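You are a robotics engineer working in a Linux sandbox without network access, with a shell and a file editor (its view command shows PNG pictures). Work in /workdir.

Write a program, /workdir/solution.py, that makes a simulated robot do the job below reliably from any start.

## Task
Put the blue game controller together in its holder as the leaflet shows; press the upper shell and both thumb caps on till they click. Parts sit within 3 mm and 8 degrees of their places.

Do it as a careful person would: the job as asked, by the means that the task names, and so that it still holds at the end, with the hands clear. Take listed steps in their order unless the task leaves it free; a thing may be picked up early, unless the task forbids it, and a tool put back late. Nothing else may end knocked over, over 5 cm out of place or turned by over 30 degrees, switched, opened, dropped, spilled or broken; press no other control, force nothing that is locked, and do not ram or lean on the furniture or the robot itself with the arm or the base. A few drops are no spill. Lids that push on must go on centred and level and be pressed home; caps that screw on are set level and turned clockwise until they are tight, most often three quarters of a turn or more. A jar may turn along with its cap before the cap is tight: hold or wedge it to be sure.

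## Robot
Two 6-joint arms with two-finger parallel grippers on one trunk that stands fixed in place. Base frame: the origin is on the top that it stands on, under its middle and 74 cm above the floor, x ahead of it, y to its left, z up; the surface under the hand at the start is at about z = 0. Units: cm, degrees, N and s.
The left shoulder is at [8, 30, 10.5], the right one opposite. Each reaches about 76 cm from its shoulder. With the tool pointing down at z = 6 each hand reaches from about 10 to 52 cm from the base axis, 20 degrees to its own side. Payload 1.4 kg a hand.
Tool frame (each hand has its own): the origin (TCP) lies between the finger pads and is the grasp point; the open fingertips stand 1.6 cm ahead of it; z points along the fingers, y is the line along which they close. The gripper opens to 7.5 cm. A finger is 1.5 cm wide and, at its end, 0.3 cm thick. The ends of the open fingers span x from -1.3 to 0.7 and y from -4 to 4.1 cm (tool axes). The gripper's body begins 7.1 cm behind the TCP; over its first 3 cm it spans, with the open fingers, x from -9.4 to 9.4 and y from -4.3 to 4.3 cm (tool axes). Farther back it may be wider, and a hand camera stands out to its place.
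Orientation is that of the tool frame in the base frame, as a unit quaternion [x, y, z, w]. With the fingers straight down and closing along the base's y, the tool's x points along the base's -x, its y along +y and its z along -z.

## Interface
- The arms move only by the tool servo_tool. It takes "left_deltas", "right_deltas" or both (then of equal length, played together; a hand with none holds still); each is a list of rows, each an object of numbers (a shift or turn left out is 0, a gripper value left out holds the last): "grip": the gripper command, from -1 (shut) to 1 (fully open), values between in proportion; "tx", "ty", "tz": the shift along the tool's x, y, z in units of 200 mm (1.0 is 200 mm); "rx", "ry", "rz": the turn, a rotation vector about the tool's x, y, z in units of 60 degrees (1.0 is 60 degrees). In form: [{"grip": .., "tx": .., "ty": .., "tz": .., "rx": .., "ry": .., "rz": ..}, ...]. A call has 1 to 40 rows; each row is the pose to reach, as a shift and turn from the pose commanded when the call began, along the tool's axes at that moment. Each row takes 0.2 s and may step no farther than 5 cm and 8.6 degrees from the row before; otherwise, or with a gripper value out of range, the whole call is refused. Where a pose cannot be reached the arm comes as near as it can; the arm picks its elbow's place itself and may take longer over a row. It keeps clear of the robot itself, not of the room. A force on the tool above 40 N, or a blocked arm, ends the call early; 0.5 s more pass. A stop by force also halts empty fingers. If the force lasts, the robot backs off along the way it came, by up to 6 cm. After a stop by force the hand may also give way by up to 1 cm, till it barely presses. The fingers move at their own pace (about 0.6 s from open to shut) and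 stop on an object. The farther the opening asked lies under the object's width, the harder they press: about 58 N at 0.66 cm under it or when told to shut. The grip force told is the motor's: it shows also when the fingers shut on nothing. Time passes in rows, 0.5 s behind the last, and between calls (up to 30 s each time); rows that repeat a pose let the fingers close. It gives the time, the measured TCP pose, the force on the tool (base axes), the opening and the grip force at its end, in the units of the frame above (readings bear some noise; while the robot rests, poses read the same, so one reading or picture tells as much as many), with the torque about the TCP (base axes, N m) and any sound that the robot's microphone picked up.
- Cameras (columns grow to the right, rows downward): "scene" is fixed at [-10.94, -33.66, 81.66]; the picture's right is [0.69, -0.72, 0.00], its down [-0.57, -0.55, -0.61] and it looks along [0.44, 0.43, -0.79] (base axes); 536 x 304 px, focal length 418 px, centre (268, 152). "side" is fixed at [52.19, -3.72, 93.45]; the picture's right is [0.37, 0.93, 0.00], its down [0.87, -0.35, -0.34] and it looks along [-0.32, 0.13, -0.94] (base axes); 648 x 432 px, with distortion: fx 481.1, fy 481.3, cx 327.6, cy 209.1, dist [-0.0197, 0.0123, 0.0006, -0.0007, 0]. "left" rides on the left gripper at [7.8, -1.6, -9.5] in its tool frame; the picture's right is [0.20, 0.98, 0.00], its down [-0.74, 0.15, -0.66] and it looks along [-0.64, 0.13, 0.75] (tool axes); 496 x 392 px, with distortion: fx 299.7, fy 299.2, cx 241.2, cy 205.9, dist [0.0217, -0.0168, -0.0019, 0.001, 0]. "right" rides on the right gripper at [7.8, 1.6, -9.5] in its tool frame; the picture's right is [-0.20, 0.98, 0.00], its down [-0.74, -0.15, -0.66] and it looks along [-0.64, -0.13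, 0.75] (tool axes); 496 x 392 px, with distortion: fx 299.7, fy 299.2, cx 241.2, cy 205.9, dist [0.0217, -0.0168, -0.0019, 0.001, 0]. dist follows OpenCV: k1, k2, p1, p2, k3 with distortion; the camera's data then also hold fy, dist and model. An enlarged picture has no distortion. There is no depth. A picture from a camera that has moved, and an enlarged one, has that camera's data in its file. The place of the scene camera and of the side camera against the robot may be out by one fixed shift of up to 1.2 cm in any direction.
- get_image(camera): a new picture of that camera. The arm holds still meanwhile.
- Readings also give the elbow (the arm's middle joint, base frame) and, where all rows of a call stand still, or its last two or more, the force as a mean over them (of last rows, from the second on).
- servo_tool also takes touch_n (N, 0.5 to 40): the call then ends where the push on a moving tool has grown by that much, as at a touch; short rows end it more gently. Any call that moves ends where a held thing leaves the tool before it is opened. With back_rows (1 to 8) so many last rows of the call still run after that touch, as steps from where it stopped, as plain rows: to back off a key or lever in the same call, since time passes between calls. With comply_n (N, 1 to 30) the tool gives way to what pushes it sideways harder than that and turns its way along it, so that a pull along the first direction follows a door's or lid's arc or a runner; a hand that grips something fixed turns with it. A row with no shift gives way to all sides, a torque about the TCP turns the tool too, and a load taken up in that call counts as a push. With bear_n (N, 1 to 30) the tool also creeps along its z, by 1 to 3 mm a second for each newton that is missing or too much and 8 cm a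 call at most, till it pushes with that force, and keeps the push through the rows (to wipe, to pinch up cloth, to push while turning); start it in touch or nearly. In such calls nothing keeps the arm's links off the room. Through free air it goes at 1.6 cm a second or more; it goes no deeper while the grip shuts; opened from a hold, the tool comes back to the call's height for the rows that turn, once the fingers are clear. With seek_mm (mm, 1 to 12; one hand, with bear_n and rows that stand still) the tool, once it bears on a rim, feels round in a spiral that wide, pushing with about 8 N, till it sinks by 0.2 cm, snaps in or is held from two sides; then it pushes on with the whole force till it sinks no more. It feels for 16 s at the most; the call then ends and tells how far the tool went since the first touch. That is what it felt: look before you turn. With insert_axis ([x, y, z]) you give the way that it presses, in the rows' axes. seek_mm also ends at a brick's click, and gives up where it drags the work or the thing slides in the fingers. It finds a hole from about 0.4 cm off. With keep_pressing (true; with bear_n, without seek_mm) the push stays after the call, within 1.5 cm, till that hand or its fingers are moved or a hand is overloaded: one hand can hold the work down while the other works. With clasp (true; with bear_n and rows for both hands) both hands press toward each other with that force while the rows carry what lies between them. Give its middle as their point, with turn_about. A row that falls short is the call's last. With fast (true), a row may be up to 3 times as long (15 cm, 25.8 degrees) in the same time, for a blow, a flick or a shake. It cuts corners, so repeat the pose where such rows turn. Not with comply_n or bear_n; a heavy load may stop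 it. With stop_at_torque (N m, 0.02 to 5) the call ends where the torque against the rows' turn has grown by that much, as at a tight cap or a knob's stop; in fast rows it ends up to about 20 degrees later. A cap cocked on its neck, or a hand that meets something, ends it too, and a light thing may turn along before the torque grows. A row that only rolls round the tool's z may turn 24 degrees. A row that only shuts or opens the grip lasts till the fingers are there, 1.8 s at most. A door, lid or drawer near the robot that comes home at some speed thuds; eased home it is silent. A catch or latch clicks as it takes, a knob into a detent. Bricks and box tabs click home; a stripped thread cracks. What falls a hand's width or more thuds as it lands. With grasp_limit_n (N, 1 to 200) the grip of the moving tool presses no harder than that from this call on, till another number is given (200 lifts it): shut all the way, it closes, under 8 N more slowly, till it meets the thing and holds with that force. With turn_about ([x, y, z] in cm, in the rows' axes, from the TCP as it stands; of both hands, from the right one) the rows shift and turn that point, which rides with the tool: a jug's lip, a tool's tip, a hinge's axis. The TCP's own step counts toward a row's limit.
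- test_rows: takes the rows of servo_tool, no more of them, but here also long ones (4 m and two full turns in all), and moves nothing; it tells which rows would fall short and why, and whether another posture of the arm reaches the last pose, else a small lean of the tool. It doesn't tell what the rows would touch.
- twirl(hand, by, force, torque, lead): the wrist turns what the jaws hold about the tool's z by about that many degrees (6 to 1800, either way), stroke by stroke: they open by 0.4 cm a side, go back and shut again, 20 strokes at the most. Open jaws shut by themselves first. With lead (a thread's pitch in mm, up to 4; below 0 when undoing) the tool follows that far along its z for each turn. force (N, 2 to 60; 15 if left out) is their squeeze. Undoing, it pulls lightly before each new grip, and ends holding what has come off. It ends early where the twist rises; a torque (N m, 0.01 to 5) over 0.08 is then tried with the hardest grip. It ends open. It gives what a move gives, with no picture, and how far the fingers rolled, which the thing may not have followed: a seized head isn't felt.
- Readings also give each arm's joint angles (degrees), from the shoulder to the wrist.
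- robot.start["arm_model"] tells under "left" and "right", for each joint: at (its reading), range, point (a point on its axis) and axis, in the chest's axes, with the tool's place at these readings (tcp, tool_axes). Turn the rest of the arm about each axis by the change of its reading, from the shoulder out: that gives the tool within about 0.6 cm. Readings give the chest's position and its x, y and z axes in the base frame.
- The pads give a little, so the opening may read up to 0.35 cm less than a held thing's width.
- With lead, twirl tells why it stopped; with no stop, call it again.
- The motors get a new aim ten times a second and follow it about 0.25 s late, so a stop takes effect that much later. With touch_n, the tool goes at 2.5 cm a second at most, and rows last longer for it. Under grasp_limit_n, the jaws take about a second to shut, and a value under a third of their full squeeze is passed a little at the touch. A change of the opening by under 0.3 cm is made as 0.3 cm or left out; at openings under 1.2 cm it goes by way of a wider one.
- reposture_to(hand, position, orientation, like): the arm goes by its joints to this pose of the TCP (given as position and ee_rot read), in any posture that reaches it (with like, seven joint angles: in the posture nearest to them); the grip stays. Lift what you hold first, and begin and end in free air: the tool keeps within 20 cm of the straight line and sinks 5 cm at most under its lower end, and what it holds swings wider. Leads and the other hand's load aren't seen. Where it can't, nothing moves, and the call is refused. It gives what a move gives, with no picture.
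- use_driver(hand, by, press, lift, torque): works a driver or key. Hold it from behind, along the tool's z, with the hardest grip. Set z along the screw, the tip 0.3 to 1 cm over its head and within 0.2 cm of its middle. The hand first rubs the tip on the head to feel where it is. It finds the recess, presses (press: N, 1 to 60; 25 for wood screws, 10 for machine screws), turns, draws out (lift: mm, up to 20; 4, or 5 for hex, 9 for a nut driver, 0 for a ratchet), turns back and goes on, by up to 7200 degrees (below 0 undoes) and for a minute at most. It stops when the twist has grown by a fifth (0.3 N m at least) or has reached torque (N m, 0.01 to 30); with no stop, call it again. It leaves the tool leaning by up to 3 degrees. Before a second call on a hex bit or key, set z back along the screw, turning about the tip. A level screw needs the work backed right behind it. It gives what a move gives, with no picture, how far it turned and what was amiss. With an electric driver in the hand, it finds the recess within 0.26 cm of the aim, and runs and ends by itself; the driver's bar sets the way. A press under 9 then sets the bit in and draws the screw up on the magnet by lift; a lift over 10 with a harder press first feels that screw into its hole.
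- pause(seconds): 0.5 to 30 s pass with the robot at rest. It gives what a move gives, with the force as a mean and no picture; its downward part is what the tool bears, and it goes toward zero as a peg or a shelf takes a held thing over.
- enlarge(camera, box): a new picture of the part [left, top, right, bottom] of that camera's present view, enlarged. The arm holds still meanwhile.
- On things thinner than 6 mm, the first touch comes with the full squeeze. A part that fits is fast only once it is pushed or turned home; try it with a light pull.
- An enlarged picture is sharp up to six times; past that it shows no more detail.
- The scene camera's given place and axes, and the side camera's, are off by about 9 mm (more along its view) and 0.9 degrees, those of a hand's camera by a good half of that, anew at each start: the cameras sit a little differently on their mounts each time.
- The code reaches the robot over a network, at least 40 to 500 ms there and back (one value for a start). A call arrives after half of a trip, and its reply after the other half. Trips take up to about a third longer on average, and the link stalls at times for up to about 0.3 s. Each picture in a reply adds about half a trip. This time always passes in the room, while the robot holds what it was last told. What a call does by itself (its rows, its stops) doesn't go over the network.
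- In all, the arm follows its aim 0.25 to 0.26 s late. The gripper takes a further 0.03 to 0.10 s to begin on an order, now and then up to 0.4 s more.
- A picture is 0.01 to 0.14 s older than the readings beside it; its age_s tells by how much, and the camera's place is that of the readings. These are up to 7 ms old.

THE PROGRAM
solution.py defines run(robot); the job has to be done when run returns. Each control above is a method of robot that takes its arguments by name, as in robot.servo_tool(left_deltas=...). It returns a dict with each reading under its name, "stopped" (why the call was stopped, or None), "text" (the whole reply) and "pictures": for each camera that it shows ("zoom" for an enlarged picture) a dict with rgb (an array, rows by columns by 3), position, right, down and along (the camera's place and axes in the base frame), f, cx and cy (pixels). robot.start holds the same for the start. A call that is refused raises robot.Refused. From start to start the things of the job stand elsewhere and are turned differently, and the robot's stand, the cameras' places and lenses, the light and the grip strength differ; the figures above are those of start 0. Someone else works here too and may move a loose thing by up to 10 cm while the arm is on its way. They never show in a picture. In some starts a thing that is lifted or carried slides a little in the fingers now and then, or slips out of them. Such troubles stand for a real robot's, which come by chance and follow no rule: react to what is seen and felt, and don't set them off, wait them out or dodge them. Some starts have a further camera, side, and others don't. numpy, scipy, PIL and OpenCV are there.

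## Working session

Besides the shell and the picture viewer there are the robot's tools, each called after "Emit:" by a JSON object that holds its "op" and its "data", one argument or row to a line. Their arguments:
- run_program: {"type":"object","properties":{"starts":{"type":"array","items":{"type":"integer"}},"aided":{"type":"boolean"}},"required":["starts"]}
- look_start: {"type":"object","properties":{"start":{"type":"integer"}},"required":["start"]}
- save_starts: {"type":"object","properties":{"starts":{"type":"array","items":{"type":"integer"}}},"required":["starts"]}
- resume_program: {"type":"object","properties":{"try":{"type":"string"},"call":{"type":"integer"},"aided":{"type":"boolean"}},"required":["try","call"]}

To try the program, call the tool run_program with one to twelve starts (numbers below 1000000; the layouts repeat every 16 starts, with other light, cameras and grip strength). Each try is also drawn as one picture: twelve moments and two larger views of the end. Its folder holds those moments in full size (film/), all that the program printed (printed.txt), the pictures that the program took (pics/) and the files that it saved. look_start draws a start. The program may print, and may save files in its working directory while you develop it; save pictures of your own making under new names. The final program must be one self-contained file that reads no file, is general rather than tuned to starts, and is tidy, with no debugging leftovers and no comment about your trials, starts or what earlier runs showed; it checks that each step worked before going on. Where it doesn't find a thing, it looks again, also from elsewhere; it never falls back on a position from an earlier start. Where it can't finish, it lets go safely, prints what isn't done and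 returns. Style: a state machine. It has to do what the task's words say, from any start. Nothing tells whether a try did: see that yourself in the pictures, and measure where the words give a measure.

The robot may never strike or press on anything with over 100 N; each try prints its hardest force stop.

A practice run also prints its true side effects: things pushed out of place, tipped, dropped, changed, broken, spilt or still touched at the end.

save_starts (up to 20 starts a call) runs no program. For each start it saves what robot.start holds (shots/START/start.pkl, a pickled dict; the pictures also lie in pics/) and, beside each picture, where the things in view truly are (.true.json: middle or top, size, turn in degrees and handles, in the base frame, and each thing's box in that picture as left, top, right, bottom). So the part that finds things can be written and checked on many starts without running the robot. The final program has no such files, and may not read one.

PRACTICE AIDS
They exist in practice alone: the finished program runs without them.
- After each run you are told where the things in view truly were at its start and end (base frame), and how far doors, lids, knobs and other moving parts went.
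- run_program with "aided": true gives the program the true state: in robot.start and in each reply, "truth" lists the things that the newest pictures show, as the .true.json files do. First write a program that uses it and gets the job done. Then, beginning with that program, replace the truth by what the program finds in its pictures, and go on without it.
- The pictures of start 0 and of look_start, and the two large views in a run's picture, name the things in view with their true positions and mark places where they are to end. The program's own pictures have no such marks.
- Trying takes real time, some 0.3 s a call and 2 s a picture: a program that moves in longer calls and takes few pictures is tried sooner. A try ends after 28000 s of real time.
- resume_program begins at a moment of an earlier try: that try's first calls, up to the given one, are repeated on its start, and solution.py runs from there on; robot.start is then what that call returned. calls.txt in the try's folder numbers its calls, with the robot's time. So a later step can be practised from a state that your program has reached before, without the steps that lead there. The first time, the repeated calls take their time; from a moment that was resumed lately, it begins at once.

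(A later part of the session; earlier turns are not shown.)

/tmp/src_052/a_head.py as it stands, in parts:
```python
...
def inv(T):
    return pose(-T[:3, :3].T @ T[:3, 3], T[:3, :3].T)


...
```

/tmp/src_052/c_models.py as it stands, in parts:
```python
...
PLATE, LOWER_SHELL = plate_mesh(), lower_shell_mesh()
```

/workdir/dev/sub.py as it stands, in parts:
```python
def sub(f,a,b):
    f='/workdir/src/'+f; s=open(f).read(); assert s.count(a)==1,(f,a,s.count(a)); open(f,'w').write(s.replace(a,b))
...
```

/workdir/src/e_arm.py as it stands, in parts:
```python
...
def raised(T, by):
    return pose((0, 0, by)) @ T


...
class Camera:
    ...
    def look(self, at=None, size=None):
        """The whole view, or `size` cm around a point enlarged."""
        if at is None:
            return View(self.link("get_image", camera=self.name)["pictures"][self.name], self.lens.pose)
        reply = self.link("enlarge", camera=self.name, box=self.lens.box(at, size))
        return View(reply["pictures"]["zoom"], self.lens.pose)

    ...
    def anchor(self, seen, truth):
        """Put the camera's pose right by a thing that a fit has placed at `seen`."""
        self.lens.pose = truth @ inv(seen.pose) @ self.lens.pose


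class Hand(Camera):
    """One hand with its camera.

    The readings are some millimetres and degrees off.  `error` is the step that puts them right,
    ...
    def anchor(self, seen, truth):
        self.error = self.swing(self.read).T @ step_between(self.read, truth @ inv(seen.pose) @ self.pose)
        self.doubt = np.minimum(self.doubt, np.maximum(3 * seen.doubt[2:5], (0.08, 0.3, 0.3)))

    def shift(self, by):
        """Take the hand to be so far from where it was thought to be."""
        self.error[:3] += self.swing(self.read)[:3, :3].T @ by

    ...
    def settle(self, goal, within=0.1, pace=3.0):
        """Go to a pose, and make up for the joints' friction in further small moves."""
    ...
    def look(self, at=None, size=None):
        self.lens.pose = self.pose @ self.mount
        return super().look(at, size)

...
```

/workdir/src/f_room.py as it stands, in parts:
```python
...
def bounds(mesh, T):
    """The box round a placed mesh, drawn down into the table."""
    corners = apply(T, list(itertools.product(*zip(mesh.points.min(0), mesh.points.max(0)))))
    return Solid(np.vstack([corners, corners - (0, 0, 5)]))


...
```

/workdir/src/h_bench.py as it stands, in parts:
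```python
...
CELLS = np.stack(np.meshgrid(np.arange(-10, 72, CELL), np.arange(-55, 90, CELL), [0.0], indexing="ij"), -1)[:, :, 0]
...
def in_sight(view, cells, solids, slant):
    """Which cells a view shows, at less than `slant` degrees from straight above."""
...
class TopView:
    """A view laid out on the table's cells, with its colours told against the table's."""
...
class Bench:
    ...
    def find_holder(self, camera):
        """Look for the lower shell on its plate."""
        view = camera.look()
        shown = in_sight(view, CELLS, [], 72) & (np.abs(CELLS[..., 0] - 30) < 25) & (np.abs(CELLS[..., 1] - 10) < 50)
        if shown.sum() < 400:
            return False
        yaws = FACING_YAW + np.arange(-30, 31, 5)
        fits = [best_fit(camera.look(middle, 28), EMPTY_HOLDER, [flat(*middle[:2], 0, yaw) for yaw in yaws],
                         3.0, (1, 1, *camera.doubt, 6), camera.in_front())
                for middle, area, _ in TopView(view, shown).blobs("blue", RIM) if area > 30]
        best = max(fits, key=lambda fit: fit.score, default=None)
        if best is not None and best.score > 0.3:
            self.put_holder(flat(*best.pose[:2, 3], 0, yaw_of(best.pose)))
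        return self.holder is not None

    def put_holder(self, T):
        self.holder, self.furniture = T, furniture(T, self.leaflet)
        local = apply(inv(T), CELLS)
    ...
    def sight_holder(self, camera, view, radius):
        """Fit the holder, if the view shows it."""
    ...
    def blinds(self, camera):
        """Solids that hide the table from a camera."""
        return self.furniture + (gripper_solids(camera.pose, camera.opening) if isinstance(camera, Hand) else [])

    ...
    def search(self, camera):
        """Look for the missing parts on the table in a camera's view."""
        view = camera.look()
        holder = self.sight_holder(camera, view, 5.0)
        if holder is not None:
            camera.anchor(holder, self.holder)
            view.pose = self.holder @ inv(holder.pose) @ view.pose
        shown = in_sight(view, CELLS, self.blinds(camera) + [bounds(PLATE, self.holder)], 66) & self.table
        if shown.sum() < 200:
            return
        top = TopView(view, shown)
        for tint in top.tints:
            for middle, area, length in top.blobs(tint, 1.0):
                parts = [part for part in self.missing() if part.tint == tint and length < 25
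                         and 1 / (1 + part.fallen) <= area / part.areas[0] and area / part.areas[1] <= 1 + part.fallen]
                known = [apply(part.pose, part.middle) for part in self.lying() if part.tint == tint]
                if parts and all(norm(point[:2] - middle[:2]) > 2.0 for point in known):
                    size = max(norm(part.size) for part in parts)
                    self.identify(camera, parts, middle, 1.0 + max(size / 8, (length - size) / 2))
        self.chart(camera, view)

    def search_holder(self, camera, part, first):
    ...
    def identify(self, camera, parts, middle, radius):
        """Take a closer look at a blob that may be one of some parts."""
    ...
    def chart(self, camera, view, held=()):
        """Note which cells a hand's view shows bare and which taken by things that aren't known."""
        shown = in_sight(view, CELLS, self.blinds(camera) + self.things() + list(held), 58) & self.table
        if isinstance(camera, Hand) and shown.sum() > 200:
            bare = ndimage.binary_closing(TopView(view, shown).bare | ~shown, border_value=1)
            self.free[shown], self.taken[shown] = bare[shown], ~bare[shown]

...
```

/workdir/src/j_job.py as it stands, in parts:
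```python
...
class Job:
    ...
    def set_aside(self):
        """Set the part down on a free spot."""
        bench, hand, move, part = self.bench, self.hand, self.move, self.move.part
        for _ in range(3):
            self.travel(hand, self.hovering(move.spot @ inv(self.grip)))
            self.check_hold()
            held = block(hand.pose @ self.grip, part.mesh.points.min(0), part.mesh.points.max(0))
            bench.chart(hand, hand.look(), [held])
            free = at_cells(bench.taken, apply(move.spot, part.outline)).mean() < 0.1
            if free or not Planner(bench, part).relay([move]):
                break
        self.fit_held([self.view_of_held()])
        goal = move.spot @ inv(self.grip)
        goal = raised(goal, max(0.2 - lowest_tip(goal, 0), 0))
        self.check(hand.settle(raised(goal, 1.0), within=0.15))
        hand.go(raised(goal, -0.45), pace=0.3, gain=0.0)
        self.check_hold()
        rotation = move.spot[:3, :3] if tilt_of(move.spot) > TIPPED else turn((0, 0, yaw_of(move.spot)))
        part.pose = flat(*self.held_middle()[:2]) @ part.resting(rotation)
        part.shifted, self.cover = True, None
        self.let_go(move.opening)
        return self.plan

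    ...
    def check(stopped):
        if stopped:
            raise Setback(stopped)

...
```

```bash
cd /workdir; cat dev/sub.py; cp -r src /tmp/src_056; cat > /tmp/p1.py <<'E'
exec(open('/workdir/dev/sub.py').read())
sub(B,'''        view = camera.look()
        holder = self.sight_holder(camera, view, 5.0)
        if holder is not None:
            camera.anchor(holder, self.holder)
            view.pose = self.holder @ inv(holder.pose) @ view.pose
        shown = in_sight(view, CELLS, self.blinds(camera) + [bounds(PLATE, self.holder)], 66) & self.table
        if shown.sum() < 200:
            return
        top = TopView(view, shown)
        for tint in top.tints:
''','''        view = camera.look()
        holder = self.sight_holder(camera, view, 5.0)
        with camera.from_afar():
            if holder is not None:
                camera.anchor(holder, self.holder)
                view.pose = self.holder @ inv(holder.pose) @ view.pose
            shown = in_sight(view, CELLS, self.blinds(camera) + [bounds(PLATE, self.holder)], 66) & self.table
            if shown.sum() >= 200:
                self.sort_out(camera, TopView(view, shown))
                self.chart(camera, view)

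    def sort_out(self, camera, top):
        """Go through the blobs in a view that may be missing parts."""
        for tint in top.tints:
''')
sub(B,'''                    self.identify(camera, parts, middle, 1.0 + max(size / 8, (length - size) / 2))
        self.chart(camera, view)
''','''                    self.identify(camera, parts, middle, 1.0 + max(size / 8, (length - size) / 2))
''')
sub(E,'''        self.lens.pose = truth @ inv(seen.pose) @ self.lens.pose

''','''        self.lens.pose = truth @ inv(seen.pose) @ self.lens.pose

    def from_afar(self):
        return contextlib.nullcontext()

''')
sub(E,'''    def shift(self, by):
''','''    @contextlib.contextmanager
    def from_afar(self):
        """What a far thing tells of the hand's place holds for this one view only."""
        offset = self.error[:3].copy()
        yield
        self.error[:3] = offset

    def shift(self, by):
''')
sub(J,"self.check(hand.settle(raised(goal, 1.0), within=0.15))","self.check(hand.settle(raised(goal, 1.0), within=0.15, pace=1.5))")
E
python3 /tmp/p1.py; cat build.sh; cat dev/drop2.py; cat src/i_plan.py
```

```text
def sub(f,a,b):
    f='/workdir/src/'+f; s=open(f).read(); assert s.count(a)==1,(f,a,s.count(a)); open(f,'w').write(s.replace(a,b))
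A,M,C,F,E,R,G,B,P,J='a_head.py b_mesh.py c_models.py d_fit.py e_arm.py f_room.py g_parts.py h_bench.py i_plan.py j_job.py'.split()
#!/bin/bash
# usage: build.sh [extra dev files]
cd /workdir; cat src/[a-z]_*.py "$@" > solution.py; python3 -m py_compile solution.py
# ======== dev only: let each small part fall once, to practise the recovery; quiet
import zlib
class Drop: rng=None; done=set(); p=0.55
_play=Hand.play
def play(s,poses,opening=None,gain=1.0,**o):
    job=D.job
    if Drop.rng is None:
        st=job.link.start; Drop.rng=np.random.default_rng(zlib.crc32(st['pictures']['scene']['rgb'].tobytes())+D.calls)
    who=sys._getframe(1).f_code.co_name; up=sys._getframe(2).f_code.co_name
    carrying=who=='travel' and up in ('carry','set_aside')
    if job.grip is not None and carrying and job.move.part.name not in Drop.done and job.move.part.name not in ('board','upper shell'):
      Drop.done.add(job.move.part.name)
      if Drop.rng.random()<(0.9 if job.move.part.soft else Drop.p):
        n=int(len(poses)*Drop.rng.random()**1.7)+1
        _play(s,poses[:n],opening,gain,**o); w=s.opening
        L('  DROP',job.move.part.name,'at',job.held_middle(),'holder frame',apply(inv(job.bench.holder),job.held_middle()))
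        _play(s,[poses[n-1]]*3,min(w+1.0,7.5),0.0); _play(s,[poses[n-1]]*3,0,0.0)
        return 'the held thing left the tool'
    return _play(s,poses,opening,gain,**o)
Hand.play=play
def print(*a,**k):
    if 'file' in k: return _print(*a,**k)
    L('PRINT',*a)
    if str(a[0]).startswith(('not done','the controller')): _print(*a)
def _stop(s,n):
    if n in ('recover','give_up') and s.bench.holder is not None and s.part.setbacks<8:
        post(s); os.rename('post.jpg','post%04d.jpg'%D.calls)
    return D.calls>2000 or s.part.setbacks>12
D.stop=_stop
# ---------------------------------------------------------------- planning a move

HOVER, RAKE_WAY, TIPPED = 5.5, 9.0, 40
LEANS = (0, 15, -15, 27, -30, 36, 43)
SETTING_DOWN = [DOWN @ pose(rotation=turn((0, -lean, 0))) for lean in range(min(LEANS), max(LEANS) + 1)]


class Move:
    """One handling of a part that lies at `source`.  `grasp` is the tool's pose in the part's frame.

    The part goes to its seat, unless it has a `spot` on the table to be set down at, turned as in
    `rest`, or is only raked along the table by `pull`.
    """

    def __init__(self, cost, hand, part, hold, grasp, source, opening):
        self.cost, self.hand, self.part, self.hold = cost, hand, part, hold
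        self.grasp, self.source, self.opening = grasp, source, opening
        self.rest, self.spot, self.pull = part.upright[0], None, None

    def at_hand(self):
        """Whether the hand already stands over the part as this move needs it."""
        offset = inv(self.source @ self.grasp) @ self.hand.pose
        return norm(offset[:2, 3]) < 3.5 and angle_between(np.eye(4), offset) < 20


class Planner:
    """Chooses how to bring a part to its seat: at once, or by way of a free spot on the table."""

    def __init__(self, bench, part):
        self.bench, self.part = bench, part
        self.rooms = {hand: bench.room(hand, part) for hand in (bench.left, bench.right)}
        free = bench.room(bench.left)
        self.seating = {hold: free.cost(bench.holder @ part.seat @ hold.tool(), hold.width + 1, 2.0)
                        for hold in part.holds}
        self.things = bench.things(part)

    def priced(self, move):
        tool, middle = move.source @ move.grasp, apply(move.source, [self.part.middle])
        eye = apply(tool, move.hand.mount[:3, 3])
        move.cost += self.rooms[move.hand].cost(tool, move.opening, HOVER) + self.part.misgiving(tool)
        move.cost += 15 * any(thing.gaps(middle) > 0.3 and thing.hides(eye, middle, 0.2) for thing in self.things)
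        shutting = [(x, side * width / 2, FINGER_TIP) for x in (0.7, -0.44) for side in (1, -1)
                    for width in np.arange(move.hold.width + 0.2, move.opening, 0.2)]
        move.cost += 30 * any(self.bench.relief.gaps(apply(tool, np.reshape(shutting, (-1, 3)))) < 0)
        move.cost -= min(1 + 1.5 * self.part.approaches, 8) * move.at_hand()
        return move

    def picks(self, hand, sources, hold, lean=0.0, cant=0.0, extra=0.0):
        """The feasible moves that take the part from some poses with a given hold."""
        grasp, moves = hold.tool(lean, cant), []
        for T in sources:
            for slack, risk in ((1.6, 0.0), (0.9, 3.0)):
                opening = min(max(hold.width, 0.8) + slack, FULL_OPENING)
                moves.append(self.priced(Move(extra + risk, hand, self.part, hold, grasp, T, opening)))
                if moves[-1].cost < extra + 3:
                    break
        return [move for move in moves if move.cost < np.inf]

    def direct(self, source):
        """The best move from a pose to the seat, or None."""
        holds = [hold for hold in self.part.holds if self.seating[hold] < np.inf]
        if self.part.round:
            holds = sorted(holds, key=self.seating.get)[:1]
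        hand, sources = self.bench.left, self.part.turned(source)
        moves = [move for hold in holds for move in self.picks(hand, sources, hold, extra=self.seating[hold])]
        return min(moves, key=lambda move: move.cost, default=None)

    def liftings(self, source):
        """Moves that lift the part as it is from a pose."""
        part, moves = self.part, []
        holds = part.holds[:1] if part.round else part.holds + part.spare_holds
        for lean, cant in itertools.chain(zip(LEANS, itertools.repeat(0)), itertools.product((15, -15, 32), (14, -14))):
            awkward = (lean / 18) ** 2 + abs(cant) / 3
            if sum(move.cost < awkward for move in moves) > 1:
                continue
            for hand, hold in itertools.product(self.rooms, holds):
                if not cant or hold.width < 2.3 and not part.broad:
                    offside = norm(hold.middle) / 4 * (hold not in part.holds) + (hold.width < 0.6)
                    moves += self.picks(hand, part.turned(source), hold, lean, cant, awkward + offside)
        return moves

    def tipped_picks(self, source, hold, lean, rotation, extra):
        """Moves of either hand that take the tipped part and set it down so turned."""
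        rest = self.part.resting(rotation)
        moves = [move for hand in self.rooms for move in self.picks(hand, [source], hold, lean, extra=extra)]
        for move in moves:
            move.rest = raised(rest, max(0.25 - lowest_tip(rest @ move.grasp, 0), 0))
        return moves

    def rightings(self, source):
        """Moves that take the tipped part leaning one way, and set it down leaning the other."""
        moves, aim = [], max(tilt_of(source) - 72, 12)
        for hold, lean in itertools.product(self.part.tipped_holds(source), LEANS):
            held = inv(hold.tool(lean))
            way = min((T @ held for T in SETTING_DOWN), key=lambda T: -T[2, 2])
            if tilt_of(way) < tilt_of(source) - 30:
                awkward = max(tilt_of(way) - aim, 0) / 1.5 + (lean / 30) ** 2
                moves += self.tipped_picks(source, hold, lean, way[:3, :3], awkward)
        return moves

    def tipped_moves(self):
        """Moves that right the part or, where there is little room for that, bring it into the open as it lies."""
        part, source = self.part, self.part.pose
        holds = part.tipped_holds(source) + part.tipped_holds(source, endwise=True)
        moves = [move for hold, lean in itertools.product(holds, LEANS)
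                 for move in self.tipped_picks(source, hold, lean, source[:3, :3], 9 + (lean / 18) ** 2)]
        return moves if self.bench.over_holder(apply(source, part.middle), 1.0) else moves + self.rightings(source)

    def rakings(self):
        """Moves that reach behind the part and draw it to where it is easier to lift."""
        part, moves = self.part, []
        elbow_room = self.bench.elbow_room(part, ~self.bench.taken, True)
        leans = [lean for lean in LEANS if lean > 0]
        for hand, yaw, lean, offside in itertools.product(self.rooms, range(0, 360, 10), leans, (0, 0.7, -0.7)):
            behind = turn((0, 0, yaw))[:, 0]
            middle = apply(flat(yaw=yaw), ((part.outline @ behind).max() + 1.0, offside, 0))
            hold, pull = Hold(yaw, 1.5, 0.35, middle[:2]), -RAKE_WAY * part.pose[:3, :3] @ behind
            way = [apply(pose(share * pull) @ part.pose, part.outline) for share in (0.5, 0.75, 1.0)]
            if at_cells(elbow_room, np.vstack(way)).min() > 0:
                cost = 3 + abs(wrap(yaw, 90)) / 15 + 3 * abs(offside)
                cost += self.rooms[hand].cost(pose(pull) @ part.pose @ hold.tool(lean), hold.width, HOVER)
                moves.append(self.priced(Move(cost, hand, part, hold, hold.tool(lean), part.pose, hold.width)))
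                moves[-1].pull = pull
        moves = sorted((move for move in moves if move.cost < np.inf), key=lambda move: move.cost)[:4]
        for move in moves:
            move.cost += min((onward.cost for onward in self.liftings(pose(move.pull) @ part.pose)), default=np.inf)
        return moves

    def spots(self, move, elbow_room):
        """Free places on the table as (awkwardness, x, y), the best first."""
        cells, room = CELLS[::5, ::5], elbow_room[::5, ::5]
        reach = [np.linalg.norm(cells[..., :2] - arm.base, axis=-1) for arm in (move.hand.arm, self.bench.left.arm)]
        way = sum(np.linalg.norm(cells - T[:3, 3], axis=-1) for T in (move.source, self.bench.holder))
        cost = sum(((distance - 30) / 14) ** 2 for distance in reach) + way / 30
        cost += np.maximum(self.part.size[0] / 2 + 3 - room, 0) / 2
        fits = room > self.part.size[1] / 3 + 0.8
        return sorted(zip(cost[fits], *cells[fits].T[:2]))[:60]

    def onward(self, spot):
        """The best move that takes the part further once it has been set down at a spot, or None."""
        if tilt_of(spot) > TIPPED:
            return min(self.rightings(spot), key=lambda move: move.cost, default=None)
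        return self.direct(flat(*apply(spot, self.part.middle)[:2], 0, yaw_of(spot)) @ self.part.upright[0])

    def cost_to(self, move, place):
        """The cost of a move that sets the part down at a place."""
        return move.cost + self.rooms[move.hand].cost(place @ move.rest @ move.grasp, move.opening, HOVER)

    def relay(self, moves, own_place=False):
        """Give one of the moves a free spot, if possible one from which the part is easily taken further."""
        part, best, least = self.part, None, np.inf
        elbow_room = self.bench.elbow_room(part, self.bench.free, own_place)
        for count, (awkward, x, y) in enumerate(self.spots(moves[0], elbow_room)):
            for place in (flat(x, y, 0, yaw) for yaw in range(0, 360, 30)):
                room = at_cells(elbow_room, apply(place @ moves[0].rest, part.outline)).min()
                base = awkward + max(2.5 - room, 0) ** 2 * 2
                if room < 0.8 or base + moves[0].cost > least - 0.5 - 0.3 * count:
                    continue
                cost, k = min((base + self.cost_to(move, place), k) for k, move in enumerate(moves[:4]))
                if cost < least:
                    onward = self.onward(place @ moves[k].rest)
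                    cost += 30 + 2 * self.bench.left.arm.distance(place) if onward is None else onward.cost
                    if cost < least:
                        best, least, spot = moves[k], cost, place @ moves[k].rest
        if best is not None:
            best.spot = spot
        return best

    def choose(self, to_seat):
        """The next move; one that only sets the part down elsewhere, unless it may go `to_seat`."""
        part, tipped = self.part, tilt_of(self.part.pose) > TIPPED
        direct = self.direct(part.pose) if to_seat and not tipped else None
        moves = sorted(self.tipped_moves() if tipped else self.liftings(part.pose), key=lambda move: move.cost)
        least = moves[0].cost if moves else np.inf
        if direct is not None and direct.cost < least + 5:
            return direct
        flat_on_table = self.bench.lies_flat(part, part.pose, 1.6)
        if least > 10 and part.broad and flat_on_table:
            rake = min(self.rakings(), key=lambda move: move.cost, default=None)
            if rake is not None and rake.cost < least:
                return rake
        return (self.relay(moves, to_seat and flat_on_table) if moves else None) or direct
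```

```bash
cd /workdir; ./build.sh dev/tail.py dev/drop2.py
```

```text
(no output)
```

Emit:
{"op": "run_program", "data": {
  "starts": [140,141,142,143,144,145,146,147,148,149,150,151]
}}

```text
start 140: the program ran to its end; ended at 2003 s after 913 calls; force stops 0; side effects: none; picture: runs/057_start140/film.png
truly, at the start (base frame, cm): red rumble motor middle [18.1, -6.0, 1.2], turned -178.0 degrees; yellow rumble motor middle [26.5, 13.9, 1.2], turned 137.0 degrees; battery pack middle [35.7, 36.7, 0.6], turned -159.0 degrees; controller board middle [20.3, 24.5, 1.1], turned -92.0 degrees; cross key middle [45.9, 5.8, 0.9], turned 115.0 degrees; orange key row middle [22.2, -12.5, 0.9], turned 6.0 degrees; upper controller shell middle [40.4, -9.4, 1.0], turned 88.0 degrees; thumb cap middle [27.0, -7.3, 0.9], turned -56.0 degrees; thumb cap middle [49.7, 11.4, 0.9], turned -116.0 degrees; small board rest middle [46.5, 31.0, 0.7], turned -90.0 degrees; key switch middle [32.8, -30.5, 0.8], turned -90.0 degrees; keypad board middle [47.0, -35.0, 2.4], turned -90.0 degrees; key switch middle [33.2, -25.5, 0.8], turned -90.0 degrees; key switch middle [33.2, -35.5, 0.8], turned -90.0 degrees; long board rest middle [47.0, -35.0, 0.7], turned -90.0 degrees; key switch middle [27.0, -25.5, 0.8], turned -90.0 degrees
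truly, at the end (base frame, cm): red rumble motor middle [34.3, 17.9, 2.1], turned -174.0 degrees; yellow rumble motor middle [34.3, 6.0, 2.1], turned 76.0 degrees; controller board middle [38.5, 12.0, 3.2], turned -90.0 degrees; cross key middle [35.3, 7.7, 2.9], turned 116.0 degrees; orange key row middle [39.9, 12.0, 3.2], turned -89.0 degrees; upper controller shell middle [17.3, 0.0, 1.0], turned -28.0 degrees; thumb cap middle [27.0, -7.3, 0.9], turned -56.0 degrees; thumb cap middle [49.7, 11.4, 0.9], turned -116.0 degrees; key switch middle [32.8, -30.5, 0.8], turned -90.0 degrees; key switch middle [33.2, -25.5, 0.8], turned -90.0 degrees; keypad board middle [47.0, -35.0, 2.4], turned -90.0 degrees; lower controller shell middle [36.8, 12.0, 1.7], turned -90.0 degrees; key switch middle [33.2, -35.5, 0.8], turned -90.0 degrees; long board rest middle [47.0, -35.0, 0.7], turned -90.0 degrees; small board rest middle [46.5, 31.0, 0.7], turned -90.0 degrees; key switch middle [27.0, -25.5, 0.8], turned -90.0 degrees

start 141: the program ran to its end; ended at 1090 s after 778 calls; force stops 0; side effects: none; picture: runs/057_start141/film.png
truly, at the start (base frame, cm): red rumble motor middle [28.4, 47.9, 1.2], turned 146.0 degrees; yellow rumble motor middle [16.1, 45.5, 1.2], turned 161.0 degrees; battery pack middle [16.8, 38.8, 0.6], turned -160.0 degrees; controller board middle [33.9, 35.9, 1.1], turned -171.0 degrees; cross key middle [27.1, 14.1, 0.9], turned 20.0 degrees; orange key row middle [24.8, 24.4, 0.9], turned 169.0 degrees; upper controller shell middle [30.1, -0.5, 1.0], turned -117.0 degrees; thumb cap middle [16.7, 17.0, 0.9], turned -53.0 degrees; thumb cap middle [26.2, 19.6, 0.9], turned -64.0 degrees; keypad board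 middle [47.0, -25.0, 2.4], turned -90.0 degrees; lower controller shell middle [36.8, 22.0, 1.7], turned -90.0 degrees; key switch middle [33.2, -25.5, 0.8], turned -90.0 degrees; long board rest middle [47.0, -25.0, 0.7], turned -90.0 degrees; keypad case middle [36.2, -40.0, 1.0], turned -90.0 degrees; key switch middle [32.8, -20.5, 0.8], turned -90.0 degrees; small board rest middle [46.5, 41.0, 0.7], turned -90.0 degrees
truly, at the end (base frame, cm): controller board middle [38.5, 22.0, 3.2], turned -90.0 degrees; cross key middle [37.7, 22.0, 3.2], turned 90.0 degrees; orange key row middle [40.0, 22.0, 3.2], turned -90.0 degrees; upper controller shell middle [36.8, 22.0, 2.8], turned -90.0 degrees; thumb cap middle [38.5, 27.0, 4.3], turned 29.0 degrees; thumb cap middle [38.5, 17.0, 4.3], turned -67.0 degrees; keypad board middle [47.0, -25.0, 2.4], turned -90.0 degrees; lower controller shell middle [36.8, 22.0, 1.7], turned -90.0 degrees; key switch middle [33.2, -25.5, 0.8], turned -90.0 degrees; long board rest middle [47.0, -25.0, 0.7], turned -90.0 degrees; keypad case middle [36.2, -40.0, 1.0], turned -90.0 degrees; key switch middle [32.8, -20.5, 0.8], turned -90.0 degrees; small board rest middle [46.5, 41.0, 0.7], turned -90.0 degrees; key switch middle [27.0, -25.5, 0.8], turned -90.0 degrees; key switch middle [27.4, -20.5, 0.8], turned -90.0 degrees; keypad cover middle [27.0, -40.0, 0.6], turned -90.0 degrees
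the controller is assembled

start 142: the program ran to its end; ended at 1140 s after 740 calls; force stops 0; side effects: none; picture: runs/057_start142/film.png
truly, at the start (base frame, cm): red rumble motor middle [23.6, 7.5, 1.2], turned 67.0 degrees; yellow rumble motor middle [28.5, 33.9, 1.2], turned -85.0 degrees; battery pack middle [17.2, 17.7, 0.6], turned -85.0 degrees; controller board middle [37.7, 30.8, 1.1], turned -180.0 degrees; cross key middle [14.5, 1.6, 0.9], turned -145.0 degrees; orange key row middle [45.6, 7.5, 0.9], turned 1.0 degrees; upper controller shell middle [38.6, -7.8, 1.0], turned 89.0 degrees; thumb cap middle [29.3, -4.7, 0.9], turned 112.0 degrees; thumb cap middle [23.9, 0.6, 0.9], turned -120.0 degrees; keypad board middle [47.0, -30.0, 2.4], turned -90.0 degrees; key switch middle [33.2, -30.5, 0.8], turned -90.0 degrees; long board rest middle [47.0, -30.0, 0.7], turned -90.0 degrees; key switch middle [32.8, -25.5, 0.8], turned -90.0 degrees; small board rest middle [46.5, 36.0, 0.7], turned -90.0 degrees; lower controller shell middle [36.8, 17.0, 1.7], turned -90.0 degrees; key switch middle [27.0, -30.5, 0.8], turned -90.0 degrees
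truly, at the end (base frame, cm): controller board middle [38.5, 17.0, 3.2], turned -90.0 degrees; cross key middle [37.7, 17.0, 3.2], turned -180.0 degrees; orange key row middle [39.9, 17.0, 3.2], turned -89.0 degrees; upper controller shell middle [36.8, 17.0, 2.8], turned -90.0 degrees; thumb cap middle [38.5, 12.0, 4.3], turned 68.0 degrees; thumb cap middle [38.4, 22.0, 4.3], turned -61.0 degrees; keypad board middle [47.0, -30.0, 2.4], turned -90.0 degrees; key switch middle [33.2, -30.5, 0.8], turned -90.0 degrees; long board rest middle [47.0, -30.0, 0.7], turned -90.0 degrees; key switch middle [32.8, -25.5, 0.8], turned -90.0 degrees; small board rest middle [46.5, 36.0, 0.7], turned -90.0 degrees; lower controller shell middle [36.8, 17.1, 1.7], turned -90.0 degrees; key switch middle [27.0, -30.5, 0.8], turned -90.0 degrees; key switch middle [27.4, -25.5, 0.8], turned -90.0 degrees; key switch middle [27.0, -20.5, 0.8], turned -90.0 degrees; keypad case middle [36.2, -45.0, 1.0], turned -90.0 degrees
the controller is assembled

start 143: the program ran to its end; ended at 1151 s after 943 calls; force stops 0; side effects: none; picture: runs/057_start143/film.png
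truly, at the start (base frame, cm): red rumble motor middle [25.1, 12.7, 1.2], turned 132.0 degrees; yellow rumble motor middle [25.4, 1.3, 1.2], turned -96.0 degrees; battery pack middle [58.7, 39.5, 0.6], turned 100.0 degrees; controller board middle [37.7, 33.9, 1.1], turned 164.0 degrees; cross key middle [18.6, -11.1, 0.9], turned -39.0 degrees; orange key row middle [15.0, 2.5, 0.9], turned -106.0 degrees; upper controller shell middle [40.0, -10.1, 1.0], turned -90.0 degrees; thumb cap middle [20.3, 5.7, 0.9], turned -108.0 degrees; thumb cap middle [51.2, -12.6, 0.9], turned 27.0 degrees; small board rest middle [46.5, 31.0, 0.7], turned -90.0 degrees; key switch middle [32.8, -30.5, 0.8], turned -90.0 degrees; key switch middle [33.2, -25.5, 0.8], turned -90.0 degrees; keypad board middle [47.0, -35.0, 2.4], turned -90.0 degrees; key switch middle [33.2, -35.5, 0.8], turned -90.0 degrees; long board rest middle [47.0, -35.0, 0.7], turned -90.0 degrees; key switch middle [27.4, -30.5, 0.8], turned -90.0 degrees
truly, at the end (base frame, cm): controller board middle [38.5, 12.1, 3.2], turned -90.0 degrees; cross key middle [37.7, 12.1, 3.2], turned 89.0 degrees; orange key row middle [39.9, 12.0, 3.2], turned -91.0 degrees; upper controller shell middle [36.7, 12.1, 2.8], turned -90.0 degrees; thumb cap middle [38.4, 7.1, 4.3], turned -48.0 degrees; thumb cap middle [38.5, 17.1, 4.3], turned 118.0 degrees; small board rest middle [46.5, 31.0, 0.7], turned -90.0 degrees; keypad board middle [47.0, -35.0, 2.4], turned -90.0 degrees; key switch middle [32.8, -30.5, 0.8], turned -90.0 degrees; long board rest middle [47.0, -35.0, 0.7], turned -90.0 degrees; key switch middle [33.2, -25.5, 0.8], turned -90.0 degrees; key switch middle [33.2, -35.5, 0.8], turned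 -90.0 degrees; key switch middle [27.4, -30.5, 0.8], turned -90.0 degrees; key switch middle [27.0, -25.5, 0.8], turned -90.0 degrees; key switch middle [27.0, -35.5, 0.8], turned -90.0 degrees; lower controller shell middle [36.7, 12.1, 1.7], turned -90.0 degrees
the controller is assembled

start 144: the program ran to its end; ended at 1659 s after 1201 calls; force stops 0; side effects: none; picture: runs/057_start144/film.png
truly, at the start (base frame, cm): red rumble motor middle [34.8, 17.3, 1.2], turned -2.0 degrees; yellow rumble motor middle [11.7, 13.7, 1.2], turned -55.0 degrees; battery pack middle [35.9, 5.2, 0.6], turned -165.0 degrees; controller board middle [26.3, 35.8, 1.1], turned -5.0 degrees; cross key middle [44.2, -16.1, 0.9], turned -142.0 degrees; orange key row middle [17.3, 4.2, 0.9], turned 3.0 degrees; upper controller shell middle [23.8, -11.8, 1.0], turned -80.0 degrees; thumb cap middle [39.9, 20.4, 0.9], turned -136.0 degrees; thumb cap middle [30.4, 24.6, 0.9], turned -95.0 degrees; small board rest middle [36.5, 31.0, 0.7], turned -90.0 degrees; keypad board middle [37.0, -35.0, 2.4], turned -90.0 degrees; key switch middle [22.8, -30.5, 0.8], turned -90.0 degrees; key switch middle [23.2, -25.5, 0.8], turned -90.0 degrees; key switch middle [23.2, -35.5, 0.8], turned -90.0 degrees; leaflet middle [53.6, 12.0, 13.3], turned -90.0 degrees; lower controller shell middle [26.8, 12.0, 1.7], turned -90.0 degrees
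truly, at the end (base frame, cm): controller board middle [28.5, 11.9, 3.2], turned -90.0 degrees; cross key middle [27.7, 11.9, 3.2], turned 0.0 degrees; orange key row middle [29.9, 11.9, 3.2], turned 90.0 degrees; upper controller shell middle [26.8, 11.9, 2.8], turned -90.0 degrees; thumb cap middle [28.4, 6.9, 4.3], turned -46.0 degrees; thumb cap middle [28.5, 16.9, 4.3], turned 6.0 degrees; small board rest middle [36.5, 31.0, 0.7], turned -90.0 degrees; keypad board middle [37.0, -35.0, 2.4], turned -90.0 degrees; key switch middle [22.8, -30.5, 0.8], turned -90.0 degrees; key switch middle [23.2, -25.5, 0.8], turned -90.0 degrees; key switch middle [23.2, -35.5, 0.8], turned -90.0 degrees; leaflet middle [53.6, 12.0, 13.3], turned -90.0 degrees; lower controller shell middle [26.8, 11.9, 1.7], turned -90.0 degrees; leaflet middle [53.6, -50.0, 13.3], turned -90.0 degrees; key switch middle [17.4, -30.5, 0.8], turned -90.0 degrees; key switch middle [17.0, -25.5, 0.8], turned -90.0 degrees
the controller is assembled

start 145: the program ran to its end; ended at 1792 s after 1074 calls; force stops 0; side effects: none; picture: runs/057_start145/film.png
truly, at the start (base frame, cm): red rumble motor middle [28.3, 14.8, 1.2], turned -44.0 degrees; yellow rumble motor middle [32.1, 48.1, 1.2], turned 52.0 degrees; battery pack middle [23.5, 31.6, 0.6], turned -59.0 degrees; controller board middle [23.1, 46.5, 1.1], turned 66.0 degrees; cross key middle [39.4, 4.2, 0.9], turned -119.0 degrees; orange key row middle [27.8, -6.2, 0.9], turned 145.0 degrees; upper controller shell middle [19.5, 6.9, 1.0], turned -86.0 degrees; thumb cap middle [45.1, 13.2, 0.9], turned -7.0 degrees; thumb cap middle [48.4, 20.9, 0.9], turned -16.0 degrees; keypad board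 middle [47.0, -25.0, 2.4], turned -90.0 degrees; lower controller shell middle [36.8, 22.0, 1.7], turned -90.0 degrees; key switch middle [33.2, -25.5, 0.8], turned -90.0 degrees; long board rest middle [47.0, -25.0, 0.7], turned -90.0 degrees; keypad case middle [36.2, -40.0, 1.0], turned -90.0 degrees; key switch middle [32.8, -20.5, 0.8], turned -90.0 degrees; small board rest middle [46.5, 41.0, 0.7], turned -90.0 degrees
truly, at the end (base frame, cm): controller board middle [38.5, 21.9, 3.2], turned -90.0 degrees; cross key middle [37.6, 21.9, 3.2], turned -180.0 degrees; orange key row middle [39.9, 21.9, 3.2], turned -90.0 degrees; upper controller shell middle [36.8, 21.9, 2.8], turned -90.0 degrees; thumb cap middle [38.5, 26.9, 4.3], turned 165.0 degrees; thumb cap middle [38.5, 16.9, 4.3], turned 57.0 degrees; lower controller shell middle [36.8, 21.9, 1.7], turned -90.0 degrees; keypad board middle [47.0, -25.0, 2.4], turned -90.0 degrees; key switch middle [33.2, -25.5, 0.8], turned -90.0 degrees; long board rest middle [47.0, -25.0, 0.7], turned -90.0 degrees; keypad case middle [36.2, -40.0, 1.0], turned -90.0 degrees; key switch middle [32.8, -20.5, 0.8], turned -90.0 degrees; small board rest middle [46.5, 41.0, 0.7], turned -90.0 degrees; key switch middle [27.0, -25.5, 0.8], turned -90.0 degrees; key switch middle [33.2, -15.5, 0.8], turned -90.0 degrees; key switch middle [27.4, -20.5, 0.8], turned -90.0 degrees
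the controller is assembled

start 146: the program ran to its end; ended at 3046 s after 1413 calls; force stops 0; side effects: none; picture: runs/057_start146/film.png
truly, at the start (base frame, cm): red rumble motor middle [23.5, 9.4, 1.2], turned -37.0 degrees; yellow rumble motor middle [25.0, 32.5, 1.2], turned -89.0 degrees; battery pack middle [19.9, 22.9, 0.6], turned -139.0 degrees; controller board middle [39.6, 34.1, 2.3], turned -41.0 degrees; cross key middle [9.8, 9.2, 0.9], turned -68.0 degrees; orange key row middle [19.5, -15.7, 0.9], turned 168.0 degrees; upper controller shell middle [31.6, -10.4, 1.0], turned -72.0 degrees; thumb cap middle [18.0, -8.5, 0.9], turned -147.0 degrees; thumb cap middle [20.3, 15.4, 0.9], turned -114.0 degrees; small board rest middle [39.8, 28.8, 0.7], turned -109.0 degrees; keypad board middle [42.0, -35.0, 2.4], turned -90.0 degrees; long board rest middle [42.0, -35.0, 0.7], turned -90.0 degrees; key switch middle [27.8, -30.5, 0.8], turned -90.0 degrees; key switch middle [28.2, -25.5, 0.8], turned -90.0 degrees; key switch middle [28.2, -35.5, 0.8], turned -90.0 degrees; key switch middle [22.4, -30.5, 0.8], turned -90.0 degrees
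truly, at the end (base frame, cm): controller board middle [33.5, 11.9, 3.2], turned -90.0 degrees; cross key middle [32.7, 11.9, 3.2], turned -90.0 degrees; orange key row middle [34.9, 11.9, 3.2], turned 90.0 degrees; upper controller shell middle [31.8, 11.9, 2.8], turned -90.0 degrees; thumb cap middle [33.5, 16.9, 4.3], turned -143.0 degrees; thumb cap middle [33.5, 6.9, 4.3], turned -136.0 degrees; small board rest middle [39.8, 28.8, 0.7], turned -109.0 degrees; keypad board middle [42.0, -35.0, 2.4], turned -90.0 degrees; long board rest middle [42.0, -35.0, 0.7], turned -90.0 degrees; key switch middle [27.8, -30.5, 0.8], turned -90.0 degrees; key switch middle [28.2, -25.5, 0.8], turned -90.0 degrees; key switch middle [28.2, -35.5, 0.8], turned -90.0 degrees; key switch middle [22.4, -30.5, 0.8], turned -90.0 degrees; key switch middle [22.0, -25.5, 0.8], turned -90.0 degrees; lower controller shell middle [31.8, 11.9, 1.7], turned -90.0 degrees; key switch middle [22.0, -35.5, 0.8], turned -90.0 degrees
the controller is assembled

start 147: the program ran to its end; ended at 2120 s after 973 calls; force stops 0; side effects: none; picture: runs/057_start147/film.png
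truly, at the start (base frame, cm): red rumble motor middle [44.0, 24.4, 1.2], turned -179.0 degrees; yellow rumble motor middle [19.0, 31.0, 1.2], turned -131.0 degrees; battery pack middle [22.8, 37.6, 0.6], turned 142.0 degrees; controller board middle [38.4, 38.6, 1.1], turned -171.0 degrees; cross key middle [32.4, 9.0, 0.9], turned -158.0 degrees; orange key row middle [28.2, 29.0, 0.9], turned 64.0 degrees; upper controller shell middle [36.0, -5.1, 1.0], turned 149.0 degrees; thumb cap middle [22.6, 13.1, 0.9], turned 42.0 degrees; thumb cap middle [22.4, 21.5, 0.9], turned -176.0 degrees; lower controller shell middle [36.8, 22.0, 1.7], turned -90.0 degrees; small board rest middle [45.5, 34.5, 0.7], turned -101.0 degrees; keypad board middle [47.0, -25.0, 2.4], turned -90.0 degrees; long board rest middle [47.0, -25.0, 0.7], turned -90.0 degrees; keypad case middle [36.2, -40.0, 1.0], turned -90.0 degrees; keypad cover middle [27.0, -40.0, 0.6], turned -90.0 degrees; key switch middle [27.0, -15.5, 0.8], turned -90.0 degrees
truly, at the end (base frame, cm): red rumble motor middle [34.3, 27.9, 2.1], turned -116.0 degrees; yellow rumble motor middle [34.2, 16.0, 2.1], turned 139.0 degrees; controller board middle [38.5, 22.0, 3.2], turned -90.0 degrees; cross key middle [32.4, 9.0, 0.9], turned -158.0 degrees; orange key row middle [30.8, 27.6, 1.5], turned 72.0 degrees; upper controller shell middle [17.5, 2.4, 1.0], turned -91.0 degrees; thumb cap middle [22.6, 13.1, 0.9], turned 42.0 degrees; thumb cap middle [22.4, 21.5, 0.9], turned -176.0 degrees; lower controller shell middle [36.7, 22.0, 1.7], turned -90.0 degrees; keypad board middle [47.0, -25.0, 2.4], turned -90.0 degrees; long board rest middle [47.0, -25.0, 0.7], turned -90.0 degrees; keypad case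 middle [36.2, -40.0, 1.0], turned -90.0 degrees; leaflet middle [62.3, 20.9, 13.3], turned -90.0 degrees; thumb cap rest middle [49.0, 5.0, 0.7], turned -90.0 degrees; small board rest middle [45.6, 34.5, 0.7], turned -102.0 degrees; keypad cover middle [27.0, -40.0, 0.6], turned -90.0 degrees

start 148: the program ran to its end; ended at 1526 s after 1055 calls; force stops 0; side effects: none; picture: runs/057_start148/film.png
truly, at the start (base frame, cm): red rumble motor middle [39.0, 39.5, 1.2], turned 83.0 degrees; yellow rumble motor middle [21.1, 39.5, 1.2], turned -130.0 degrees; battery pack middle [34.8, 30.7, 0.6], turned -79.0 degrees; controller board middle [36.0, 30.3, 2.2], turned 178.0 degrees; cross key middle [34.5, -3.1, 0.9], turned -56.0 degrees; orange key row middle [27.1, -5.9, 0.9], turned -124.0 degrees; upper controller shell middle [19.7, 13.4, 1.0], turned -172.0 degrees; thumb cap middle [48.1, 7.7, 0.9], turned -91.0 degrees; thumb cap middle [48.7, 20.3, 0.9], turned 156.0 degrees; small board rest middle [46.5, 31.0, 0.7], turned -90.0 degrees; key switch middle [32.8, -30.5, 0.8], turned -90.0 degrees; keypad board middle [47.0, -35.0, 2.4], turned -90.0 degrees; key switch middle [33.2, -25.5, 0.8], turned -90.0 degrees; key switch middle [33.2, -35.5, 0.8], turned -90.0 degrees; long board rest middle [47.0, -35.0, 0.7], turned -90.0 degrees; key switch middle [27.4, -30.5, 0.8], turned -90.0 degrees
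truly, at the end (base frame, cm): controller board middle [38.4, 12.0, 3.2], turned -90.0 degrees; cross key middle [37.6, 12.0, 3.2], turned 90.0 degrees; orange key row middle [39.9, 12.0, 3.2], turned -90.0 degrees; upper controller shell middle [36.7, 12.0, 2.8], turned -90.0 degrees; thumb cap middle [38.4, 17.0, 4.3], turned -9.0 degrees; thumb cap middle [38.4, 7.0, 4.3], turned -46.0 degrees; small board rest middle [46.5, 31.0, 0.7], turned -90.0 degrees; key switch middle [32.8, -30.5, 0.8], turned -90.0 degrees; key switch middle [33.2, -25.5, 0.8], turned -90.0 degrees; key switch middle [33.2, -35.5, 0.8], turned -90.0 degrees; keypad board middle [47.0, -35.0, 2.4], turned -90.0 degrees; long board rest middle [47.0, -35.0, 0.7], turned -90.0 degrees; key switch middle [27.4, -30.5, 0.8], turned -90.0 degrees; key switch middle [27.0, -25.5, 0.8], turned -90.0 degrees; key switch middle [27.0, -35.5, 0.8], turned -90.0 degrees; lower controller shell middle [36.7, 12.0, 1.7], turned -90.0 degrees
the controller is assembled

start 149: the program ran to its end; ended at 1935 s after 1182 calls; force stops 0; side effects: none; picture: runs/057_start149/film.png
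truly, at the start (base frame, cm): red rumble motor middle [12.6, -0.5, 1.2], turned 64.0 degrees; yellow rumble motor middle [25.0, 39.2, 1.2], turned -55.0 degrees; battery pack middle [23.4, 5.5, 0.6], turned 101.0 degrees; controller board middle [44.3, 36.4, 2.0], turned 112.0 degrees; cross key middle [24.7, 17.8, 0.9], turned 168.0 degrees; orange key row middle [59.8, -13.0, 0.9], turned -153.0 degrees; upper controller shell middle [32.6, -8.7, 1.0], turned -107.0 degrees; thumb cap middle [47.0, 5.5, 0.9], turned 83.0 degrees; thumb cap middle [15.6, 7.7, 0.9], turned 145.0 degrees; small board rest middle [44.7, 28.6, 0.7], turned -102.0 degrees; key switch middle [32.8, -30.5, 0.8], turned -90.0 degrees; keypad board middle [47.0, -35.0, 2.4], turned -90.0 degrees; key switch middle [33.2, -25.5, 0.8], turned -90.0 degrees; key switch middle [33.2, -35.5, 0.8], turned -90.0 degrees; key switch middle [27.4, -30.5, 0.8], turned -90.0 degrees; key switch middle [27.0, -25.5, 0.8], turned -90.0 degrees
truly, at the end (base frame, cm): controller board middle [38.5, 12.0, 3.2], turned -90.0 degrees; cross key middle [37.7, 12.0, 3.2], turned -90.0 degrees; orange key row middle [39.9, 12.0, 3.2], turned -91.0 degrees; upper controller shell middle [36.8, 12.0, 2.8], turned -90.0 degrees; thumb cap middle [51.1, 1.1, 0.8], turned 155.0 degrees; thumb cap middle [15.6, 7.7, 0.9], turned 145.0 degrees; thumb cap rest middle [49.0, -5.0, 0.7], turned -90.0 degrees; keypad board middle [47.0, -35.0, 2.4], turned -90.0 degrees; key switch middle [33.2, -25.5, 0.8], turned -90.0 degrees; key switch middle [32.8, -30.5, 0.8], turned -90.0 degrees; lower controller shell middle [36.8, 12.0, 1.7], turned -90.0 degrees; key switch middle [33.2, -35.5, 0.8], turned -90.0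 degrees; leaflet middle [62.0, 16.1, 13.3], turned -89.0 degrees; key switch middle [27.4, -30.5, 0.8], turned -90.0 degrees; key switch middle [27.0, -25.5, 0.8], turned -90.0 degrees; key switch middle [27.0, -35.5, 0.8], turned -90.0 degrees

start 150: the program ran to its end; ended at 859 s after 835 calls; force stops 0; side effects: none; picture: runs/057_start150/film.png
truly, at the start (base frame, cm): red rumble motor middle [42.4, -2.8, 1.2], turned 23.0 degrees; yellow rumble motor middle [18.1, 19.4, 1.2], turned 71.0 degrees; battery pack middle [36.7, 25.6, 0.6], turned 65.0 degrees; controller board middle [21.2, 9.1, 1.1], turned 73.0 degrees; cross key middle [13.9, 7.4, 0.9], turned 14.0 degrees; orange key row middle [29.2, -12.9, 0.9], turned 34.0 degrees; upper controller shell middle [40.5, -13.9, 1.0], turned -94.0 degrees; thumb cap middle [27.0, -2.1, 0.9], turned 95.0 degrees; thumb cap middle [49.0, 16.3, 0.9], turned -34.0 degrees; small board rest middle [46.5, 31.0, 0.7], turned -90.0 degrees; key switch middle [32.8, -30.5, 0.8], turned -90.0 degrees; key switch middle [33.2, -25.5, 0.8], turned -90.0 degrees; keypad board middle [47.0, -35.0, 2.4], turned -90.0 degrees; key switch middle [33.2, -35.5, 0.8], turned -90.0 degrees; long board rest middle [47.0, -35.0, 0.7], turned -90.0 degrees; key switch middle [27.4, -30.5, 0.8], turned -90.0 degrees
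truly, at the end (base frame, cm): controller board middle [38.5, 12.0, 3.2], turned -91.0 degrees; cross key middle [37.7, 12.0, 3.2], turned 88.0 degrees; orange key row middle [40.0, 12.0, 3.2], turned -92.0 degrees; upper controller shell middle [36.8, 12.1, 2.8], turned -91.0 degrees; thumb cap middle [38.6, 17.0, 4.3], turned 23.0 degrees; thumb cap middle [38.4, 7.0, 4.3], turned 90.0 degrees; small board rest middle [46.5, 31.0, 0.7], turned -90.0 degrees; key switch middle [32.8, -30.5, 0.8], turned -90.0 degrees; keypad board middle [47.0, -35.0, 2.4], turned -90.0 degrees; key switch middle [33.2, -25.5, 0.8], turned -90.0 degrees; key switch middle [33.2, -35.5, 0.8], turned -90.0 degrees; long board rest middle [47.0, -35.0, 0.7], turned -90.0 degrees; key switch middle [27.4, -30.5, 0.8], turned -90.0 degrees; key switch middle [27.0, -25.5, 0.8], turned -90.0 degrees; key switch middle [27.0, -35.5, 0.8], turned -90.0 degrees; lower controller shell middle [36.8, 12.0, 1.7], turned -90.0 degrees
the controller is assembled

start 151: the program ran to its end; ended at 1323 s after 1102 calls; force stops 0; side effects: none; picture: runs/057_start151/film.png
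truly, at the start (base frame, cm): red rumble motor middle [16.6, 0.3, 1.2], turned 105.0 degrees; yellow rumble motor middle [45.6, 20.8, 1.2], turned 177.0 degrees; battery pack middle [30.4, 39.7, 0.6], turned -94.0 degrees; controller board middle [18.3, 30.5, 1.1], turned -88.0 degrees; cross key middle [13.1, 24.4, 0.9], turned -93.0 degrees; orange key row middle [28.1, 10.0, 0.9], turned -105.0 degrees; upper controller shell middle [35.4, -6.4, 1.0], turned -86.0 degrees; thumb cap middle [37.1, -23.3, 0.9], turned -83.0 degrees; thumb cap middle [23.3, -9.0, 0.9], turned 172.0 degrees; small board rest middle [46.5, 31.0, 0.7], turned -90.0 degrees; key switch middle [32.8, -30.5, 0.8], turned -90.0 degrees; keypad board middle [47.0, -35.0, 2.4], turned -90.0 degrees; key switch middle [33.2, -25.5, 0.8], turned -90.0 degrees; key switch middle [33.2, -35.5, 0.8], turned -90.0 degrees; key switch middle [27.4, -30.5, 0.8], turned -90.0 degrees; key switch middle [27.0, -25.5, 0.8], turned -90.0 degrees
truly, at the end (base frame, cm): controller board middle [38.5, 12.0, 3.2], turned -91.0 degrees; cross key middle [37.7, 12.0, 3.2], turned 179.0 degrees; orange key row middle [39.9, 11.9, 3.2], turned -91.0 degrees; upper controller shell middle [36.8, 12.0, 2.8], turned -90.0 degrees; thumb cap middle [38.4, 7.0, 4.3], turned -30.0 degrees; thumb cap middle [38.5, 17.0, 4.3], turned 126.0 degrees; key switch middle [32.8, -30.5, 0.8], turned -90.0 degrees; key switch middle [33.2, -25.5, 0.8], turned -90.0 degrees; keypad board middle [47.0, -35.0, 2.4], turned -90.0 degrees; small board rest middle [46.5, 31.0, 0.7], turned -90.0 degrees; key switch middle [33.2, -35.5, 0.8], turned -90.0 degrees; long board rest middle [47.0, -35.0, 0.7], turned -90.0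 degrees; key switch middle [27.4, -30.5, 0.8], turned -90.0 degrees; key switch middle [27.0, -25.5, 0.8], turned -90.0 degrees; key switch middle [27.0, -35.5, 0.8], turned -90.0 degrees; lower controller shell middle [36.8, 12.0, 1.7], turned -90.0 degrees
the controller is assembled
```

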